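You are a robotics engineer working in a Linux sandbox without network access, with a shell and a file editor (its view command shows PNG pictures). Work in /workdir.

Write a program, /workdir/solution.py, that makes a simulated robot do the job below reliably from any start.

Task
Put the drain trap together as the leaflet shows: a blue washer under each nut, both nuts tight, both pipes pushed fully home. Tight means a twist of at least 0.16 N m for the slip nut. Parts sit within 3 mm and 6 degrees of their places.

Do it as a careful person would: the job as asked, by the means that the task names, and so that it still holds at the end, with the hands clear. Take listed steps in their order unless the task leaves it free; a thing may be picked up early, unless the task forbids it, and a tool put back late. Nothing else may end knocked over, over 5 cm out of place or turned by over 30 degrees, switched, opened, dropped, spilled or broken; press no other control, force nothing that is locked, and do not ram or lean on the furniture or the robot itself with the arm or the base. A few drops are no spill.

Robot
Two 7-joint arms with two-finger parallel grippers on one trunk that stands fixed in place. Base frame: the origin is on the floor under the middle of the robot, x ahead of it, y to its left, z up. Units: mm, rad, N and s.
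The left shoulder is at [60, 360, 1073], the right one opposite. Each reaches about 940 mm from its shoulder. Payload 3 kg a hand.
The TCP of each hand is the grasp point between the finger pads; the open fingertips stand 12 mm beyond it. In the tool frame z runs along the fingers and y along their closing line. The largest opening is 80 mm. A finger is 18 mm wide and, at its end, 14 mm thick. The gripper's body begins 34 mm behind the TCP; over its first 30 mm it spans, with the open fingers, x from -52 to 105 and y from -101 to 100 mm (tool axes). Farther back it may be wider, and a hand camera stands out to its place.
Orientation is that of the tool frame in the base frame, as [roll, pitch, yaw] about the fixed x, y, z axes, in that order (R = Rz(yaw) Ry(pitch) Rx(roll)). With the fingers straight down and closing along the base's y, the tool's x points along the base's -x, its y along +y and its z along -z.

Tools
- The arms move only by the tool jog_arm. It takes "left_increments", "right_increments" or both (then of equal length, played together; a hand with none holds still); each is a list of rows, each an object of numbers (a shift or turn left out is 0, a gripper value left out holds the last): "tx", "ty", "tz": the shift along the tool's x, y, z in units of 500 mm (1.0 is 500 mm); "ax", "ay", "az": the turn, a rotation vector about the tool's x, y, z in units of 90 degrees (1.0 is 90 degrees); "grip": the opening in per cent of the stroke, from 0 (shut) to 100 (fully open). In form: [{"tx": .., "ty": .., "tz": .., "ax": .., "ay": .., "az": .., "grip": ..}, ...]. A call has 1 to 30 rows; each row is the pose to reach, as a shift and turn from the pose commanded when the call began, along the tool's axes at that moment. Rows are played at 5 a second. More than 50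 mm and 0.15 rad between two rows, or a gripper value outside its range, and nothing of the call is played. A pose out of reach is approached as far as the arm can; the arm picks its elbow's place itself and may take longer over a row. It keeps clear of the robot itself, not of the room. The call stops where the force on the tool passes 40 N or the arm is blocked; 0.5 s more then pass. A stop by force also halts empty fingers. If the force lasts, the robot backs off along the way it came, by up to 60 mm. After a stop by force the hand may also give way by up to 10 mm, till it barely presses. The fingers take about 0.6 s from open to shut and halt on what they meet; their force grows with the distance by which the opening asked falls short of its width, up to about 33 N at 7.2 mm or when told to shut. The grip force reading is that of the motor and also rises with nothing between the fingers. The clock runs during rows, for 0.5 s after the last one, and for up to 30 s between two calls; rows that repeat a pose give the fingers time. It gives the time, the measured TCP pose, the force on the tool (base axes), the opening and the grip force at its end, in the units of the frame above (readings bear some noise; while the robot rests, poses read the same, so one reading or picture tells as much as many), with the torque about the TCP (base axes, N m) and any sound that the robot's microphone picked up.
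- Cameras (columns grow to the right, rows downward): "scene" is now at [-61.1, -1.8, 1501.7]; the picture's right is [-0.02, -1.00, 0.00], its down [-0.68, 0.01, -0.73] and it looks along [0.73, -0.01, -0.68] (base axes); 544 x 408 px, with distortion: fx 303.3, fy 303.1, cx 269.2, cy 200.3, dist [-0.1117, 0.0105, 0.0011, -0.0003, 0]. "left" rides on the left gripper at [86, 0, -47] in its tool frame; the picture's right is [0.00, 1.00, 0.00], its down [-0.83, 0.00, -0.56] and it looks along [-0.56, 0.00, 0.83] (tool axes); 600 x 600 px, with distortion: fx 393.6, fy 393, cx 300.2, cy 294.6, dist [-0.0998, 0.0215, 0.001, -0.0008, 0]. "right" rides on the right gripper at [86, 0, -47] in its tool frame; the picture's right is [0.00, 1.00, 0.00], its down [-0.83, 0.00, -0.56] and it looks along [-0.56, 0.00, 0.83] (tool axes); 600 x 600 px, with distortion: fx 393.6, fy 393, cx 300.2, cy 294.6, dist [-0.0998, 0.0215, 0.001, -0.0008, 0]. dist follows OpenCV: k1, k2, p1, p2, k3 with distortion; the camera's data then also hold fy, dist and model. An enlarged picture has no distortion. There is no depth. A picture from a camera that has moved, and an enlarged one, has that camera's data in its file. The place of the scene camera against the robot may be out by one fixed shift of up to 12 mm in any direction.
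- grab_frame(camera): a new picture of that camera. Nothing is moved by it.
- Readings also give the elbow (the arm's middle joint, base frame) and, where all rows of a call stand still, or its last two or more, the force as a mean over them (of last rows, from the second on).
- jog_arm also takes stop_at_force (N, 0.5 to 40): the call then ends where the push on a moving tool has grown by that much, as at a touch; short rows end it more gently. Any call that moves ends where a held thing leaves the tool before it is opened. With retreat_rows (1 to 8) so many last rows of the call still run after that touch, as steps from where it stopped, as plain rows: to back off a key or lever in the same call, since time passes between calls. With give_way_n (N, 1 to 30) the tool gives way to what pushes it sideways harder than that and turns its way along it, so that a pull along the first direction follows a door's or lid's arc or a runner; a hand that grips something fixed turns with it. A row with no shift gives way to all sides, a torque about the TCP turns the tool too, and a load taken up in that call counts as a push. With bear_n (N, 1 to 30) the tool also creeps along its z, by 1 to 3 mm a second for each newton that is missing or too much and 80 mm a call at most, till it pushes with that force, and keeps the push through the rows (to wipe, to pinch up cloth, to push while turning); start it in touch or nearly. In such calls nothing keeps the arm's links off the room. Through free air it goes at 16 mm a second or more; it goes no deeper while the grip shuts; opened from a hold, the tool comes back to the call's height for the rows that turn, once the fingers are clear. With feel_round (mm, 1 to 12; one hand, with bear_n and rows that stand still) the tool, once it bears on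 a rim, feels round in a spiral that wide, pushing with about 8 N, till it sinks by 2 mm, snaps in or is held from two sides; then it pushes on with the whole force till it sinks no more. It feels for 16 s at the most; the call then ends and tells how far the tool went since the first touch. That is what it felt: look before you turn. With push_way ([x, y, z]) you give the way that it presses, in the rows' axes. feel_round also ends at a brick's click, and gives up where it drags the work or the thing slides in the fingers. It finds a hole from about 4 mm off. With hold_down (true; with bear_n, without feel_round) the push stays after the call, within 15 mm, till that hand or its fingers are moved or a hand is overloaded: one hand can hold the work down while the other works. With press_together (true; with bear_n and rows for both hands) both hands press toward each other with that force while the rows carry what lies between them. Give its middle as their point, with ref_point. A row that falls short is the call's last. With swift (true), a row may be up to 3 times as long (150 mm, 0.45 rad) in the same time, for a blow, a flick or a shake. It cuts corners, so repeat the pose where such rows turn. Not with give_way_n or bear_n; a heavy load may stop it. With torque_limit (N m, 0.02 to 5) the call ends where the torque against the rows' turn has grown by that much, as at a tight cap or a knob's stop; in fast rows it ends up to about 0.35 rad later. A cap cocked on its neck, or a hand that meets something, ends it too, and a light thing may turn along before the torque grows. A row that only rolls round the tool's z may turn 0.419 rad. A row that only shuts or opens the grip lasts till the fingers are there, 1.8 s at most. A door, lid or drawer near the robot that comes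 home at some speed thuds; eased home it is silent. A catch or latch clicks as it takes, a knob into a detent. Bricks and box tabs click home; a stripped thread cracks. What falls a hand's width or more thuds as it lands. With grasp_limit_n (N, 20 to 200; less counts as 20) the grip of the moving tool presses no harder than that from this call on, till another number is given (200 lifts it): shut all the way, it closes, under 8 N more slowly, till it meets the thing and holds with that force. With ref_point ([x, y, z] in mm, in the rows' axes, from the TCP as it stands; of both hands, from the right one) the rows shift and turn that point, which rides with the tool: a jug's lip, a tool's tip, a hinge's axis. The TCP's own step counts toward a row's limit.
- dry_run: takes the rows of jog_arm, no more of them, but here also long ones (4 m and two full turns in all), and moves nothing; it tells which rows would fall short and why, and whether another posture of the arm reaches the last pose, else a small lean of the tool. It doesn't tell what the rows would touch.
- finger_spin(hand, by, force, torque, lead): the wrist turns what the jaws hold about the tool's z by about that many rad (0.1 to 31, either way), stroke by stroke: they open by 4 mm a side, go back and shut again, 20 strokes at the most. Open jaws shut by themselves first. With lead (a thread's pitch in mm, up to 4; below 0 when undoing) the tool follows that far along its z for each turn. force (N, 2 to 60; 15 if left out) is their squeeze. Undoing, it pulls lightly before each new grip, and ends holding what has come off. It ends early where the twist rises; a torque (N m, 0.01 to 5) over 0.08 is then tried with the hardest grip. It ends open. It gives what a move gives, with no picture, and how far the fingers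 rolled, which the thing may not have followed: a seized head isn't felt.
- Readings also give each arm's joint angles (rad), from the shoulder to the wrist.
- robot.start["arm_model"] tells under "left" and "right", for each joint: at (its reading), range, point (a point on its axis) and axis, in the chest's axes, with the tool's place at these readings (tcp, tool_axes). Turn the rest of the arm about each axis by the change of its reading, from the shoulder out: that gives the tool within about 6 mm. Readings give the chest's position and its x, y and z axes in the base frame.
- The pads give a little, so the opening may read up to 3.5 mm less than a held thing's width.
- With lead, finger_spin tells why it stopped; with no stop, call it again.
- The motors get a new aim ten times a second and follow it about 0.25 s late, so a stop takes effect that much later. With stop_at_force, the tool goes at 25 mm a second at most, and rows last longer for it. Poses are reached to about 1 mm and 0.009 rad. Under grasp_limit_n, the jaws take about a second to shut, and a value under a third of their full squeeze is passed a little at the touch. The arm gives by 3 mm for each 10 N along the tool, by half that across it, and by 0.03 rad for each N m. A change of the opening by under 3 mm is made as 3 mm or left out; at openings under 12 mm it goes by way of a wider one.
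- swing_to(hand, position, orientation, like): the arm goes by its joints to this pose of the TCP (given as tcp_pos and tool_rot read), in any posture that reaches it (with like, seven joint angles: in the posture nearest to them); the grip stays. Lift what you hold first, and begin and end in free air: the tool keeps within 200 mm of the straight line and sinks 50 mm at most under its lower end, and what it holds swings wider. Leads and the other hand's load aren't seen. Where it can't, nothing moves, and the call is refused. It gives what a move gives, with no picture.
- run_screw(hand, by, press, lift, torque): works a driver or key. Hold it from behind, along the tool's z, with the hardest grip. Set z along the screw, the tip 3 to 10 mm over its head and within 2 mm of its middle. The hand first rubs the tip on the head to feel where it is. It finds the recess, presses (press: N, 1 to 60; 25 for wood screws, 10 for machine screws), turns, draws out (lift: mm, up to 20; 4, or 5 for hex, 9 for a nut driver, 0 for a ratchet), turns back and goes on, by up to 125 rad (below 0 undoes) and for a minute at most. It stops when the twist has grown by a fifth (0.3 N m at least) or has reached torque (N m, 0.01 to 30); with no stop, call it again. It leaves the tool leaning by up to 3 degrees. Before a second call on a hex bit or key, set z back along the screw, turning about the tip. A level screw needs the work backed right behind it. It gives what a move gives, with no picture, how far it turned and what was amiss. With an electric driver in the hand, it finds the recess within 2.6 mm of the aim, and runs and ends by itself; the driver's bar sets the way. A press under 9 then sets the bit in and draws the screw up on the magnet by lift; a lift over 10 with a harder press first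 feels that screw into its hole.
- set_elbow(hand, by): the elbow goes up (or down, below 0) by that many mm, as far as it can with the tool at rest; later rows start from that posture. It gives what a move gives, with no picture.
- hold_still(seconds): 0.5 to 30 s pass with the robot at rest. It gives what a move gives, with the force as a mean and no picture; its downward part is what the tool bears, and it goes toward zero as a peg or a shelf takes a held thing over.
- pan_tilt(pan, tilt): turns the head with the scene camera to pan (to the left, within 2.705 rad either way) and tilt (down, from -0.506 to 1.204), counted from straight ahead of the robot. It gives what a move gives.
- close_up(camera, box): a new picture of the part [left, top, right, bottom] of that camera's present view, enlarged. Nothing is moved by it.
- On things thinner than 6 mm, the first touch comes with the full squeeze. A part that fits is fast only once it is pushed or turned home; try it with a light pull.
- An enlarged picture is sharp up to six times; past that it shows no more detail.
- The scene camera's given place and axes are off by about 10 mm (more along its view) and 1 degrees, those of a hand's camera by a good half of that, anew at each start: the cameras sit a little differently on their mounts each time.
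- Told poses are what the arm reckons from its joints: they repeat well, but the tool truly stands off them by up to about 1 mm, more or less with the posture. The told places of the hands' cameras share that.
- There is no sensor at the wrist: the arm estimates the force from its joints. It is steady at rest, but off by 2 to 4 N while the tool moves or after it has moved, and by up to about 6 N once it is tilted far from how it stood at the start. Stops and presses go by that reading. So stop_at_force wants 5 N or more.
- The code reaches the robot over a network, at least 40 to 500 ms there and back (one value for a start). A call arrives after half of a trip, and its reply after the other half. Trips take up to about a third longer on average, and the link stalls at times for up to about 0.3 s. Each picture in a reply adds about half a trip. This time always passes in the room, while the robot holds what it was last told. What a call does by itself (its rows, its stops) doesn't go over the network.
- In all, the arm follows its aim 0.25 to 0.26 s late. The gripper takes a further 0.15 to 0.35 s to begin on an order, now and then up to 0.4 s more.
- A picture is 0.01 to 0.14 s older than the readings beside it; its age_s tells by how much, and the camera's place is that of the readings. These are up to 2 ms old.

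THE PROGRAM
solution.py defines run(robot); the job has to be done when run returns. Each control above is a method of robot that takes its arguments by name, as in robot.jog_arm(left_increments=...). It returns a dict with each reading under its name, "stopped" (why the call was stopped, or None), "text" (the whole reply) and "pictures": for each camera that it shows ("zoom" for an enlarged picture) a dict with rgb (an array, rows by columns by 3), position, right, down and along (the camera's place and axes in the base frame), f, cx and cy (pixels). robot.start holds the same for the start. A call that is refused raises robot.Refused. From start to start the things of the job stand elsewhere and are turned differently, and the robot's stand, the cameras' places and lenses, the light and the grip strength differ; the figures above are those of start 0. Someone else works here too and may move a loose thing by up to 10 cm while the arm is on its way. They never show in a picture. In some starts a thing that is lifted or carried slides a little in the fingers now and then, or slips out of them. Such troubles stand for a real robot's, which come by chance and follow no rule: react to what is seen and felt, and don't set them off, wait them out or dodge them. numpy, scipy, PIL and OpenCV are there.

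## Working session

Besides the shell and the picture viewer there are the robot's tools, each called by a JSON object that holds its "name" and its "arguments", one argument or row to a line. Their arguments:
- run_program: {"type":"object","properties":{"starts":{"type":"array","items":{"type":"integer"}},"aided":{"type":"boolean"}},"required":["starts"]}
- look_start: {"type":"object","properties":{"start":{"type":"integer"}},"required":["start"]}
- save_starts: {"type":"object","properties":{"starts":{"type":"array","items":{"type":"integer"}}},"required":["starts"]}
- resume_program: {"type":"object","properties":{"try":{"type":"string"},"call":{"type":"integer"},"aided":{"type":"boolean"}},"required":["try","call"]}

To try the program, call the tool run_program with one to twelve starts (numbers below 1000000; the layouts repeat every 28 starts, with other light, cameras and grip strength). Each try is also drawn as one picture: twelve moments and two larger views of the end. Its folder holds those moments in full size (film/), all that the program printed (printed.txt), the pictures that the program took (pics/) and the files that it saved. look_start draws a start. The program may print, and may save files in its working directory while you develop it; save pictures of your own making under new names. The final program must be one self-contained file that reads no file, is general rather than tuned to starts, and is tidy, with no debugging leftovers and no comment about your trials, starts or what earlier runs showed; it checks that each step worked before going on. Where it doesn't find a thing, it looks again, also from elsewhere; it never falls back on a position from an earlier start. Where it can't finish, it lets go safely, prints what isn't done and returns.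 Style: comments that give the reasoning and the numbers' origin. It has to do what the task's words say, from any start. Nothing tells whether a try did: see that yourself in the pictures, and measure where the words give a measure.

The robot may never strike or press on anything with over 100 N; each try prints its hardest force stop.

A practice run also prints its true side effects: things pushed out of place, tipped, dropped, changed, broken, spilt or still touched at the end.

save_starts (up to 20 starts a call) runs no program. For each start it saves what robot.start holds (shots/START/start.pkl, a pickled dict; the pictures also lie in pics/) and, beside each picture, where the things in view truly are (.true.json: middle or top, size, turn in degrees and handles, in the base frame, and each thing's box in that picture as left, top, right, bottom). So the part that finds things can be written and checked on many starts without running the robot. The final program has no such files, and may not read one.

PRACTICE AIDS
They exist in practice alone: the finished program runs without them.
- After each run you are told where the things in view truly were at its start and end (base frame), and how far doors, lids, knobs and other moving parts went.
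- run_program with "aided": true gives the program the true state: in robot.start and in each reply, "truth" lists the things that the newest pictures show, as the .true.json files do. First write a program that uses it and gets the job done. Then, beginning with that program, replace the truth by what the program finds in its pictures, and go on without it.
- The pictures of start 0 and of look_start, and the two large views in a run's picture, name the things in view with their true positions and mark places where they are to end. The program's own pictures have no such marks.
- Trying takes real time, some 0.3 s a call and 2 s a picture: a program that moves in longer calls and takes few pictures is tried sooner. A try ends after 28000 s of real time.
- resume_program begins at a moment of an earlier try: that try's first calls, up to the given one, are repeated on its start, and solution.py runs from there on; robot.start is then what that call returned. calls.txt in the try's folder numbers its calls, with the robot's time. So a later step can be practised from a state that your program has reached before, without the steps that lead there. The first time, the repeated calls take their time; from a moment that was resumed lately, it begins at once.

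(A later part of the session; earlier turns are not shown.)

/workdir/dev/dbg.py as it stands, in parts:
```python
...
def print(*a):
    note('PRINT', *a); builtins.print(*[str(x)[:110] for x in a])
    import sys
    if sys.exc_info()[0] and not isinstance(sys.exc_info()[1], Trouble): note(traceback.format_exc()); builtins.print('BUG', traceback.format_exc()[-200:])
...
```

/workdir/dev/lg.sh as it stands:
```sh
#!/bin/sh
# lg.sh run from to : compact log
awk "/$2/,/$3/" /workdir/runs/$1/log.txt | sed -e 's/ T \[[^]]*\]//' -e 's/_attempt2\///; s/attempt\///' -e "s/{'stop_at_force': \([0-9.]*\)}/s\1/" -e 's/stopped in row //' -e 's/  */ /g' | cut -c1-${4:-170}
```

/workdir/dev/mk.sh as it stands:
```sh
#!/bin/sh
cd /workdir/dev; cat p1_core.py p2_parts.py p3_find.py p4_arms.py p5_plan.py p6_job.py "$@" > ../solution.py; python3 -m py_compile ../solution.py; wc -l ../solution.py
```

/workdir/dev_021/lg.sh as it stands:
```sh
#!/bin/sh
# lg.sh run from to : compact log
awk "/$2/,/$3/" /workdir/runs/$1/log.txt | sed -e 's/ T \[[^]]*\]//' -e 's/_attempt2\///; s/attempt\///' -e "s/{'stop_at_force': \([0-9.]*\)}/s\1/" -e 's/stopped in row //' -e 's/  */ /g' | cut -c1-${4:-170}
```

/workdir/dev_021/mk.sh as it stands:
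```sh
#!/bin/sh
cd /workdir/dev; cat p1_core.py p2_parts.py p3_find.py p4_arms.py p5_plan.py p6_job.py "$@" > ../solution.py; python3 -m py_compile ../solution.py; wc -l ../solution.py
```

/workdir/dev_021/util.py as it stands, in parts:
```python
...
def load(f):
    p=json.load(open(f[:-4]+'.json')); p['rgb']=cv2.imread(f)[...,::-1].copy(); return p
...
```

View /workdir/runs/032_start108/film.png

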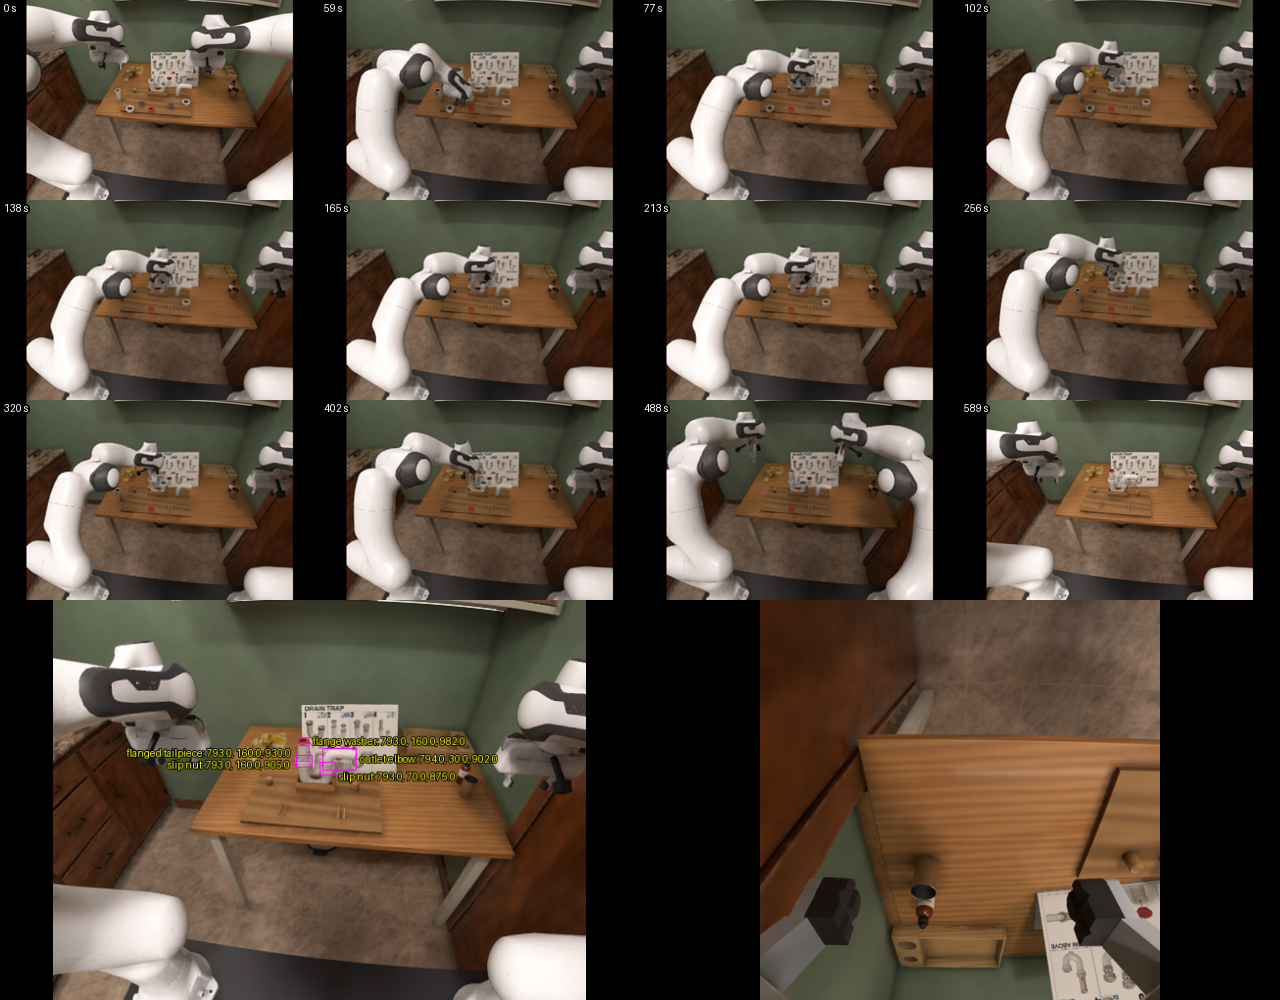

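```bash
cd /workdir/dev; ./mk.sh dbg.py
```

```text
2043 ../solution.py
```

{"name": "run_program", "arguments": {
  "starts": [103,106,108,112],
  "aided": true
}}

```text
start 103: the program ran to its end; ended at 489 s after 236 calls; force stops 0; side effects: none; picture: runs/033_start103/film.png
truly, at the start (base frame, mm): slip washer middle [668.0, 225.0, 770.0], turned -90.0 degrees; slip washer middle [668.0, 5.0, 770.0], turned -90.0 degrees; flanged tailpiece middle [819.0, 406.0, 794.0], turned 122.0 degrees; outlet elbow middle [813.0, -85.0, 815.0], turned -90.0 degrees; flange washer middle [640.0, 118.0, 764.0], turned -94.0 degrees; slip nut middle [678.0, 325.0, 768.0], turned -90.0 degrees; slip nut middle [719.0, -105.0, 768.0], turned -63.0 degrees; trap bend middle [793.0, 115.0, 832.0], turned -90.0 degrees; trap board middle [743.0, 115.0, 789.0], turned -90.0 degrees
truly, at the end (base frame, mm): slip washer middle [793.0, 160.0, 907.0], turned -94.0 degrees; slip washer middle [794.0, 70.0, 877.0], turned -97.0 degrees; flanged tailpiece middle [793.0, 160.0, 930.0], turned 101.0 degrees; outlet elbow middle [794.0, 30.0, 902.0], turned -89.0 degrees; flange washer middle [793.0, 160.0, 982.0], turned -88.0 degrees; slip nut middle [793.0, 70.0, 875.0], turned -140.0 degrees; slip nut middle [793.0, 160.0, 905.0], turned -58.0 degrees
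The trap is together.

start 106: the program ran to its end; ended at 723 s after 277 calls; force stops 0; side effects: none; picture: runs/033_start106/film.png
truly, at the start (base frame, mm): slip washer middle [668.0, 25.0, 770.0], turned -90.0 degrees; slip washer middle [668.0, -195.0, 770.0], turned -90.0 degrees; flanged tailpiece middle [768.0, 83.0, 812.0], turned 79.0 degrees; outlet elbow middle [813.0, -285.0, 815.0], turned -90.0 degrees; flange washer middle [579.0, -109.0, 754.0], turned -54.0 degrees; slip nut middle [602.0, 129.0, 768.0], turned 165.0 degrees; slip nut middle [741.0, -222.0, 768.0], turned 12.0 degrees
truly, at the end (base frame, mm): flanged tailpiece middle [793.0, -40.0, 930.0], turned 68.0 degrees; outlet elbow middle [794.0, -170.0, 902.0], turned -89.0 degrees; flange washer middle [793.0, -40.0, 982.0], turned -130.0 degrees; slip nut middle [793.0, -130.0, 875.0], turned 164.0 degrees; slip nut middle [793.0, -40.0, 905.0], turned 45.0 degrees
the slip nut is no longer where it was seen
the right hand did not get through: stopped in row 15 (right hand): the held thing left the tool; the commande
The trap is together.

start 108: the program ran to its end; ended at 509 s after 243 calls; force stops 0; side effects: none; picture: runs/033_start108/film.png
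truly, at the start (base frame, mm): slip washer middle [668.0, 225.0, 770.0], turned -90.0 degrees; slip washer middle [668.0, 5.0, 770.0], turned -90.0 degrees; flanged tailpiece middle [714.0, 415.0, 794.0], turned 99.0 degrees; outlet elbow middle [813.0, -85.0, 815.0], turned -90.0 degrees; flange washer middle [619.0, 144.0, 764.0], turned -36.0 degrees; slip nut middle [605.0, 298.0, 768.0], turned 15.0 degrees; slip nut middle [720.0, -110.0, 768.0], turned 5.0 degrees; trap bend middle [793.0, 115.0, 832.0], turned -90.0 degrees
truly, at the end (base frame, mm): slip washer middle [792.0, 160.0, 907.0], turned -97.0 degrees; slip washer middle [792.0, 70.0, 877.0], turned -99.0 degrees; flanged tailpiece middle [793.0, 160.0, 930.0], turned 78.0 degrees; outlet elbow middle [792.0, 30.0, 902.0], turned -90.0 degrees; flange washer middle [793.0, 159.0, 982.0], turned -34.0 degrees; slip nut middle [793.0, 71.0, 875.0], turned -27.0 degrees; slip nut middle [792.0, 161.0, 905.0], turned 18.0 degrees
The trap is together.

start 112: the program ran to its end; ended at 534 s after 257 calls; force stops 0; side effects: none; picture: runs/033_start112/film.png
truly, at the start (base frame, mm): slip washer middle [668.0, 125.0, 770.0], turned -90.0 degrees; slip washer middle [668.0, -95.0, 770.0], turned -90.0 degrees; flanged tailpiece middle [844.0, 198.0, 812.0], turned -80.0 degrees; outlet elbow middle [813.0, -185.0, 815.0], turned -90.0 degrees; flange washer middle [607.0, 224.0, 764.0], turned 95.0 degrees; slip nut middle [678.0, 225.0, 768.0], turned -90.0 degrees; slip nut middle [738.0, -182.0, 768.0], turned -122.0 degrees; trap bend middle [793.0, 15.0, 832.0], turned -90.0 degrees; trap board middle [743.0, 15.0, 789.0], turned -90.0 degrees
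truly, at the end (base frame, mm): slip washer middle [793.0, 60.0, 907.0], turned -83.0 degrees; slip washer middle [793.0, -30.0, 877.0], turned -89.0 degrees; flanged tailpiece middle [794.0, 60.0, 930.0], turned -88.0 degrees; outlet elbow middle [793.0, -70.0, 902.0], turned -90.0 degrees; flange washer middle [794.0, 61.0, 982.0], turned 85.0 degrees; slip nut middle [793.0, 60.0, 905.0], turned -96.0 degrees; slip nut middle [793.0, -30.0, 875.0], turned -84.0 degrees
The trap is together.
```

```bash
cd /workdir/dev; ./mk.sh; cat > trail.py <<'EOF'
import sys,glob,json,os
for run in sys.argv[1:]:
    out=[]
    for f in sorted(glob.glob(f'../runs/{run}/pics/*.json'))[3:]:
        p=json.load(open(f))['position']; b=os.path.basename(f); out.append('%d%s(%d,%d,%d)'%(int(b[:3]),b[4],*[round(x/10) for x in p]))
    print(run,' '.join(out))
EOF
python3 trail.py 032_start103 032_start106 032_start108
```

```text
1951 ../solution.py
032_start103 3l(54,25,119) 4r(54,-25,119) 8l(65,40,119) 9r(65,-40,119) 12l(73,48,115) 14r(73,-26,115) 19l(58,25,87) 22l(58,25,84) 26l(58,25,87) 30l(72,13,97) 33l(72,13,95) 35l(72,13,93) 41l(72,13,98) 45l(59,5,88) 47l(59,5,85) 52l(59,5,88) 55l(71,19,101) 58l(71,19,99) 60l(71,19,97) 66l(71,19,102) 70l(59,32,87) 72l(59,32,83) 77l(59,32,86) 81l(74,14,98) 83l(74,14,96) 85l(74,14,94) 91l(74,14,98) 95l(71,10,99) 97l(71,10,96) 134l(71,10,98) 137l(63,-6,86) 139l(63,-6,83) 144l(63,-7,86) 147l(70,18,100) 149l(70,18,98) 161l(54,34,119) 163r(54,-11,119) 165l(73,48,114) 167r(74,-26,114) 172l(80,25,102) 174l(80,25,99) 180l(79,25,102) 184l(81,24,102) 186l(81,24,99) 192l(81,24,102) 196l(64,-6,86) 198l(64,-6,83) 202l(64,-6,86) 205l(71,19,100) 207l(71,19,98) 209l(71,19,96) 215l(71,19,100) 218l(74,9,102) 220l(74,9,99) 251l(73,10,101) 254l(72,40,89) 256l(72,40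,86) 260l(72,40,89) 263l(70,19,106) 265l(70,19,104) 268l(70,19,102) 273l(70,19,103) 277r(80,-20,92) 279r(80,-21,90) 284r(81,-21,93) 287r(79,-9,105) 289r(79,-8,103) 291r(79,-8,102) 296r(78,-8,102) 301l(56,15,87) 303l(56,15,84) 307l(56,15,87) 310l(71,19,109) 312l(71,19,107) 314l(71,19,105) 319l(71,19,109) 323r(78,-9,101)
032_start106 3l(54,25,119) 4r(54,-25,119) 8l(64,40,119) 9r(64,-40,119) 12r(73,-46,114) 14l(73,28,115) 19r(59,-22,88) 22r(59,-22,85) 27r(59,-22,88) 30r(72,-17,98) 33r(72,-17,96) 35r(72,-17,94) 41r(72,-17,99) 45r(59,-2,87) 48r(59,-2,84) 53r(59,-2,87) 56r(71,-7,100) 59r(71,-7,98) 61r(71,-7,96) 67r(71,-7,101) 71r(53,7,87) 73r(54,7,84) 78r(54,7,87) 82r(73,-19,98) 84r(73,-19,97) 86r(73,-19,95) 92r(73,-19,99) 96r(82,-21,98) 98r(82,-22,95) 142r(82,-22,97) 146r(65,-24,86) 150r(54,-31,119) 152l(54,14,118) 155r(73,-46,114) 157l(73,29,114) 162r(62,-30,86) 164r(62,-30,83) 168r(62,-30,86) 171r(71,-7,100) 174r(71,-7,98) 176r(71,-7,96) 181r(71,-7,100) 185r(78,-13,100) 187r(78,-13,97) 220r(77,-13,99) 224l(68,12,91) 226l(68,12,88) 230l(68,12,91) 234l(71,1,106) 236l(69,2,107) 238l(69,2,106) 251l(54,14,119) 253r(54,-31,118) 255r(74,-46,114) 257l(73,28,115) 262l(68,12,91) 264l(68,12,88) 268l(68,12,91) 272l(71,1,106) 274l(71,1,104) 276l(71,1,102) 281l(71,1,103) 286r(81,-41,92) 288r(81,-41,89) 292r(81,-41,92) 295r(80,-29,105) 297r(79,-29,103) 300r(79,-29,101) 305r(79,-29,102) 309r(62,-13,90) 311r(62,-13,87) 315r(62,-12,90) 318r(71,-8,107) 320r(71,-9,106) 322r(71,-9,104) 327r(71,-8,108) 329r(79,-29,101)
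032_start108 3l(54,25,119) 4r(54,-25,119) 8l(64,40,119) 9r(64,-40,119) 12r(73,-26,115) 14l(73,49,115) 19l(58,24,87) 22l(58,24,84) 26l(58,24,87) 30l(72,13,97) 33l(72,13,95) 35l(72,13,93) 41l(72,13,98) 45l(59,4,88) 47l(59,4,85) 52l(59,4,88) 56l(71,19,101) 58l(71,19,99) 60l(71,19,97) 66l(71,19,102) 70l(51,31,87) 72l(51,31,83) 77l(51,31,86) 81l(74,14,98) 83l(73,14,96) 85l(73,14,94) 91l(73,14,98) 95l(71,10,99) 97l(71,10,96) 133l(71,10,98) 137l(64,-7,86) 139l(64,-7,83) 143l(64,-7,86) 147l(70,18,100) 149l(70,18,98) 151l(70,18,96) 156l(70,18,100) 160l(74,9,101) 162l(74,9,98) 196l(74,9,101) 199l(62,41,89) 201l(62,41,86) 206l(62,41,89) 209l(70,19,106) 211l(70,20,104) 213l(70,19,102) 219l(70,19,103) 223r(80,-21,93) 225r(81,-21,90) 229r(81,-21,92) 236r(54,-11,118) 238l(54,34,118) 240r(73,-26,114) 242l(73,49,115) 246r(77,-20,93) 248r(78,-20,90) 252r(78,-20,93) 256r(54,-11,118) 258l(54,34,118) 260r(73,-26,114) 263l(73,49,114) 266r(78,-20,93) 268r(78,-20,90) 272r(78,-20,93) 277r(79,-8,105) 279r(79,-8,103) 281r(79,-8,102) 286r(78,-8,102) 291l(54,17,88) 293l(54,17,84) 297l(54,17,87) 300l(71,19,109) 302l(71,19,107) 304l(71,19,105) 309l(71,19,109) 313r(78,-9,100)
```

```bash
cd /workdir/dev; cat > pics.py <<'EOF'
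import sys,glob,cv2,numpy as np
cols,size=int(sys.argv[1]),int(sys.argv[2]); ims=[]
for a in sys.argv[3:]:
    if '_' in a: run=a; continue
    im=cv2.resize(cv2.imread(glob.glob(f'../runs/{run}/pics/{int(a):03d}_*.png')[0])[::-1,::-1],(size,size),interpolation=cv2.INTER_AREA)
    cv2.putText(im,run[9:]+':'+a,(4,14),0,.5,(0,255,255),1); ims.append(im)
while len(ims)%cols: ims.append(0*ims[0])
cv2.imwrite('../pics/m.png',np.vstack([np.hstack(ims[i:i+cols]) for i in range(0,len(ims),cols)]))
EOF
python3 pics.py 4 320 032_start103 66 147 149 205 032_start106 234 236 238 274 032_start108 229 246 252 266; sed -n 230,252p ../runs/032_start106/calls.txt | tr '\n' ';'; for i in 234 236 238 272 274 276; do python3 -c "
import json,glob;p=json.load(open(glob.glob('../runs/032_start106/pics/${i}_*.json')[0]));print([round(x,1) for x in p['position']],[round(x,3) for x in p['along']])"; done
```

```text
230 587.6 s grab_frame;231 606.0 s dry_run;232 609.0 s jog_arm;233 609.3 s grab_frame;234 611.7 s jog_arm;235 612.0 s grab_frame;236 614.4 s jog_arm;237 614.7 s grab_frame;238 617.4 s jog_arm;239 623.2 s jog_arm;240 624.6 s jog_arm;241 626.4 s jog_arm;242 626.7 s grab_frame;243 632.7 s jog_arm;244 633.1 s dry_run;245 638.3 s jog_arm;246 638.6 s grab_frame;247 640.5 s jog_arm;248 640.8 s grab_frame;249 643.1 s jog_arm;250 644.5 s jog_arm;251 646.3 s jog_arm;252 646.6 s grab_frame;[707.7, 7.2, 1057.9] [0.71, -0.4, -0.58]
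[688.3, 18.4, 1071.9] [0.559, -0.321, -0.764]
[690.9, 16.7, 1055.6] [0.559, -0.321, -0.764]
[707.3, 7.9, 1056.6] [0.708, -0.402, -0.581]
[707.9, 7.9, 1037.7] [0.707, -0.402, -0.581]
[707.7, 8.9, 1021.2] [0.708, -0.402, -0.581]
```

View /workdir/pics/m.png

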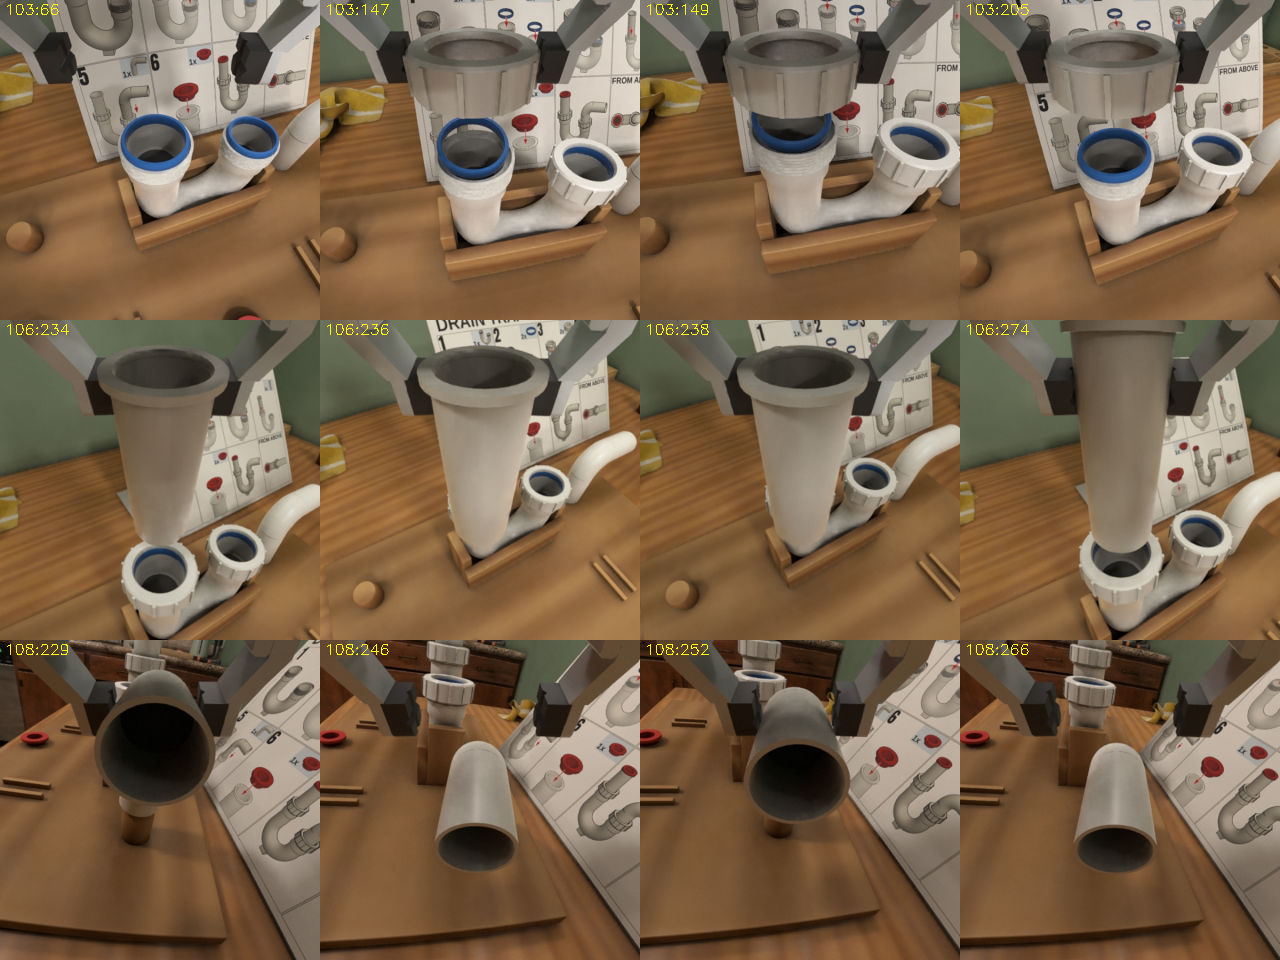

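```bash
cd /workdir/dev; python3 pics.py 3 400 032_start103 85 91 95 97 134 172; for i in 83 85 91 95 97 134; do python3 -c "
import json,glob;p=json.load(open(glob.glob('../runs/032_start103/pics/*${i}_*.json')[0]));print([round(x,1) for x in p['position']],[round(x,3) for x in p['along']],[round(x,3) for x in p['right']])"; done; ./lg.sh 033_start103 "STEP.*fit slip nut low" "STEP.*fit slip nut high" 140 | grep -v TRUE | sed 's/ E \[[^]]*\]//' | sed -n '18,42p'
```

```text
[736.8, 137.7, 958.6] [0.4, -0.479, -0.781] [0.766, 0.643, -0.003]
[735.6, 138.3, 942.3] [0.4, -0.479, -0.781] [0.766, 0.643, -0.002]
[735.8, 138.7, 978.3] [0.4, -0.478, -0.782] [0.766, 0.643, -0.001]
[712.4, 99.4, 991.3] [0.531, -0.194, -0.825] [0.343, 0.939, -0.001]
[712.9, 99.7, 961.0] [0.531, -0.194, -0.825] [0.343, 0.939, -0.001]
[712.9, 99.1, 984.0] [0.526, -0.191, -0.829] [0.341, 0.94, -0.0]
 72 129.2 fit/insert/lower/move l [792.2, 70.5, 899.5] y-49.9 t4.5 F [-0.9, -0.4, 1.5] o 58.6 40.7 
 73 131.8 fit/insert/lower/feel l s7.0 [793.1, 70.3, 887.9] y-49.9 t4.6 F [-0.9, 0.2, 1.7] o 58.6 40.9 STOP 10 (lef
 74 132.8 fit/insert/release/grip l [792.9, 71.5, 888.0] y-49.9 t4.6 F [0.0, -0.6, 1.1] o 75.7 0.1 
 75 134.3 insert/release/rise/move l [792.5, 71.4, 937.6] y-49.9 t4.6 F [-1.6, 0.8, -0.4] o 75.7 0.0 
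 fit 28 view 28 slip_nut [792.65 70.59 871.69] d [-0.65 0.52 0.43] axis [ 0.14 -0.02] yaw -49.8 share 0.87
SEAT True slip nut low [ 0.19 -0.03 7.1 ] tilt 0.1
STEP 76 tighten slip nut low real 213
 78 140.8 tighten/travel/move l [792.6, 70.3, 943.5] y-19.8 t0.1 F [0.6, 0.3, -0.1] o 67.6 0.0 
 fit 29 view 29 mouth+blue_washer+slip_nut [792.58 70.48 875.61] d [-0.1 -0.3 0.02] axis [0. 0.] yaw 0.2 share 0.74
 80 142.3 tighten/move l [792.5, 70.2, 913.2] y-19.8 t0.1 F [-1.3, 0.1, 1.9] o 67.6 0.2 
 fit 30 view 30 mouth+blue_washer+slip_nut [792.65 70.5 875.53] d [ 0.07 0.03 -0.06] axis [0. 0.] yaw 0.2 share 0.71
 82 143.7 tighten/move l [792.4, 70.0, 906.1] y-19.8 t0.1 F [-0.3, -0.7, -0.3] o 67.6 0.0 
 83 145.1 tighten/feel l s7.0 [792.9, 70.5, 893.5] y-19.8 t0.1 F [-0.5, -0.6, 0.4] o 67.6 0.0 
 84 147.3 tighten l {'swift': True} [792.7, 70.4, 893.3] y-19.8 t0.1 F [0.2, -0.5, 0.7] o 58.3 40.6 
 85 151.7 tighten l {'torque_limit': 0.4} [792.7, 70.6, 892.4] y-139.9 t0.1 F [-0.2, -0.6, 0.2] o 58.3 40.9 
 86 155.6 tighten l {'swift': True} [793.1, 70.4, 892.5] y-19.7 t0.1 F [0.7, -3.6, 2.3] o 58.3 41.1 
 87 159.7 tighten l {'torque_limit': 0.4} [792.8, 70.6, 891.8] y-139.9 t0.2 F [-1.1, -1.9, 2.0] o 58.3 40.6 
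 88 163.7 tighten l {'swift': True} [792.6, 71.0, 891.4] y-19.8 t0.1 F [-0.4, 0.3, 0.0] o 58.6 41.1 
 89 167.7 tighten l {'torque_limit': 0.4} [792.6, 70.6, 890.3] y-139.7 t0.2 F [-1.1, 0.6, 0.5] o 58.6 40.6 
 90 171.2 tighten l {'swift': True} [793.1, 70.3, 891.2] y-19.7 t0.2 F [-0.7, -2.0, 1.3] o 58.0 40.7 
 91 175.1 tighten l {'torque_limit': 0.4} [792.2, 70.0, 890.5] y-139.9 t0.3 F [-1.6, -0.8, 3.3] o 58.0 40.5 
 92 179.6 tighten l {'swift': True} [792.9, 70.4, 889.5] y-19.9 t0.1 F [-0.7, -0.5, 0.1] o 58.3 40.6 
 93 183.9 tighten l {'torque_limit': 0.4} [792.2, 70.6, 888.9] y-140.0 t0.3 F [-0.5, 0.1, 0.5] o 58.3 41.1 
 94 188.0 tighten l {'swift': True} [792.5, 70.8, 889.2] y-19.9 t0.1 F [-1.3, -0.8, 0.6] o 58.6 41.3 
 95 193.6 tighten l {'torque_limit': 0.4} [792.3, 70.5, 888.4] y-139.9 t0.2 F [-1.0, 0.1, 0.7] o 58.6 41.6 
```

View /workdir/pics/m.png

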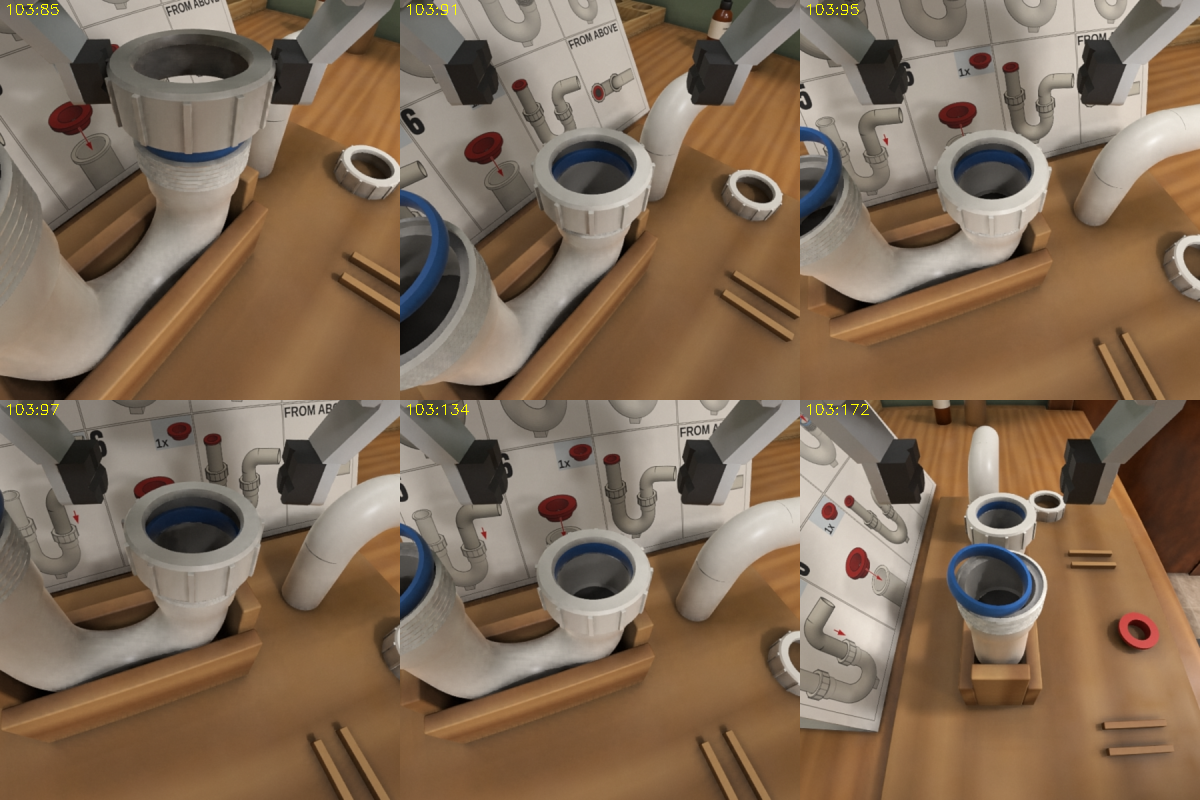

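```bash
cd /workdir/dev; python3 pics.py 3 400 032_start103 66 81 83; ls ../runs/032_start103/film; sed -n 62,92p ../runs/032_start103/calls.txt | sed 's/ s / /; s/jog_arm/j/; s/grab_frame/g/' | tr '\n' ';'; ./lg.sh 033_start103 "STEP.*fit slip nut low" "STEP.*tighten" 150 | grep -v TRUE | sed -n '9,18p'
```

```text
00_0s.png
01_58s.png
02_75s.png
03_101s.png
04_134s.png
05_164s.png
06_209s.png
07_248s.png
08_337s.png
09_426s.png
10_501s.png
11_604s.png
62 118.6 j;63 120.2 j;64 120.3 g;65 120.9 dry_run;66 125.1 j;67 125.1 g;68 127.2 j;69 127.3 g;70 129.5 j;71 129.5 g;72 131.5 j;73 134.1 j;74 135.2 j;75 136.8 j;76 136.8 g;77 138.8 dry_run;78 141.7 j;79 141.7 g;80 143.5 j;81 143.5 g;82 144.7 j;83 146.0 j;84 148.3 j;85 152.3 j;86 156.2 j;87 160.1 j;88 164.2 j;89 170.7 j;90 174.3 j;91 179.9 j;92 184.2 j; fit 22 view 24 slip_nut [677.57 325.15 807.52] d [ 0.36 -0.65 0.16] axis [-0.07 -0. ] yaw -0.1 share 0.85
 66 121.7 insert/lower/travel/move l [793.0, 70.6, 936.7] y-49.9 t4.6 F [0.3, -0.5, 1.6] E [344.9, 266.9, 1203.0] o 58.6 41.2 
 fit 23 view 25 slip_nut [793.21 70.36 920.05] d [ 0.05 -0.07 -0.07] axis [0.16 0.06] yaw -49.8 share 0.81
 fit 24 view 25 mouth+blue_washer [793.3 70.4 874.84] d [ 0.37 0.22 -0.99] axis [0. 0.] yaw 0.2 share 0.73
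 68 124.2 fit/insert/lower/move l [792.8, 70.7, 917.8] y-49.9 t4.6 F [0.2, -0.3, 0.6] E [347.1, 266.9, 1197.0] o 58.6 40.7 
 fit 25 view 26 slip_nut [793.01 70.42 901.15] d [ 0. -0.04 -0. ] axis [0.13 0.09] yaw -49.8 share 0.84
 fit 26 view 26 mouth+blue_washer [792.68 70.77 875.87] d [-0.63 0.38 0.32] axis [0. 0.] yaw 0.2 share 0.74
 70 127.0 fit/insert/lower/move l [792.5, 70.5, 901.6] y-49.9 t4.6 F [-0.2, -0.2, 1.6] E [348.8, 266.0, 1191.8] o 58.6 41.1 
 fit 27 view 27 slip_nut [792.69 70.26 884.96] d [-0.02 0.04 0.02] axis [0.14 0.05] yaw -49.8 share 0.87
 72 129.2 fit/insert/lower/move l [792.2, 70.5, 899.5] y-49.9 t4.5 F [-0.9, -0.4, 1.5] E [350.2, 266.1, 1192.0] o 58.6 40.7 
```

View /workdir/pics/m.png

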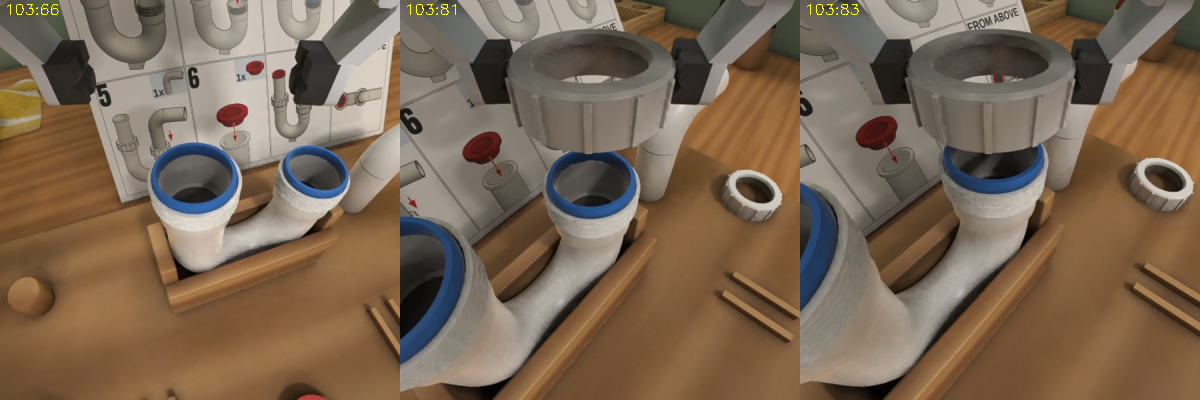

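```bash
cd /workdir/dev; ls; wc -l p*.py; cmp ../solution.py clean_v2.py && echo same; cat mk.sh
```

```text
b3.py
base.py
bundle2.py
clean_v1.py
clean_v2.py
ctx.sh
dbg.py
dims.py
e1.py
e2.py
e3.py
e4.py
e5.py
e6.py
e7.py
e8.py
ed.py
finger.pkl
finger2.pkl
fingerba.py
fingerba2.py
lastv.py
lg.sh
mk.sh
o1.txt
o2.txt
p1_core.py
p2_parts.py
p3_029.bak
p3_find.py
p3_rolled.bak
p4_arms.py
p5_plan.py
p6_029.bak
p6_job.py
picks.py
pics.py
show.py
st1.py
st2.py
t10.py
t2h.py
tdrop.py
tf10.py
tf11.py
tf2.py
tf3.py
tf4.py
tf5.py
tf6.py
tf7.py
tf8.py
tf9.py
tfind.py
th.py
th2.py
tl.py
tplan.py
trail.py
trake.py
trake2.py
tsim.py
tslide.py
tsw.py
util.py
x_cock.py
x_drop.py
x_inj.py
x_noise.py
x_two.py
  318 p1_core.py
  158 p2_parts.py
  266 p3_find.py
  184 p4_arms.py
  386 p5_plan.py
  639 p6_job.py
   14 picks.py
    8 pics.py
 1973 total
same
#!/bin/sh
cd /workdir/dev; cat p1_core.py p2_parts.py p3_find.py p4_arms.py p5_plan.py p6_job.py "$@" > ../solution.py; python3 -m py_compile ../solution.py; wc -l ../solution.py
```

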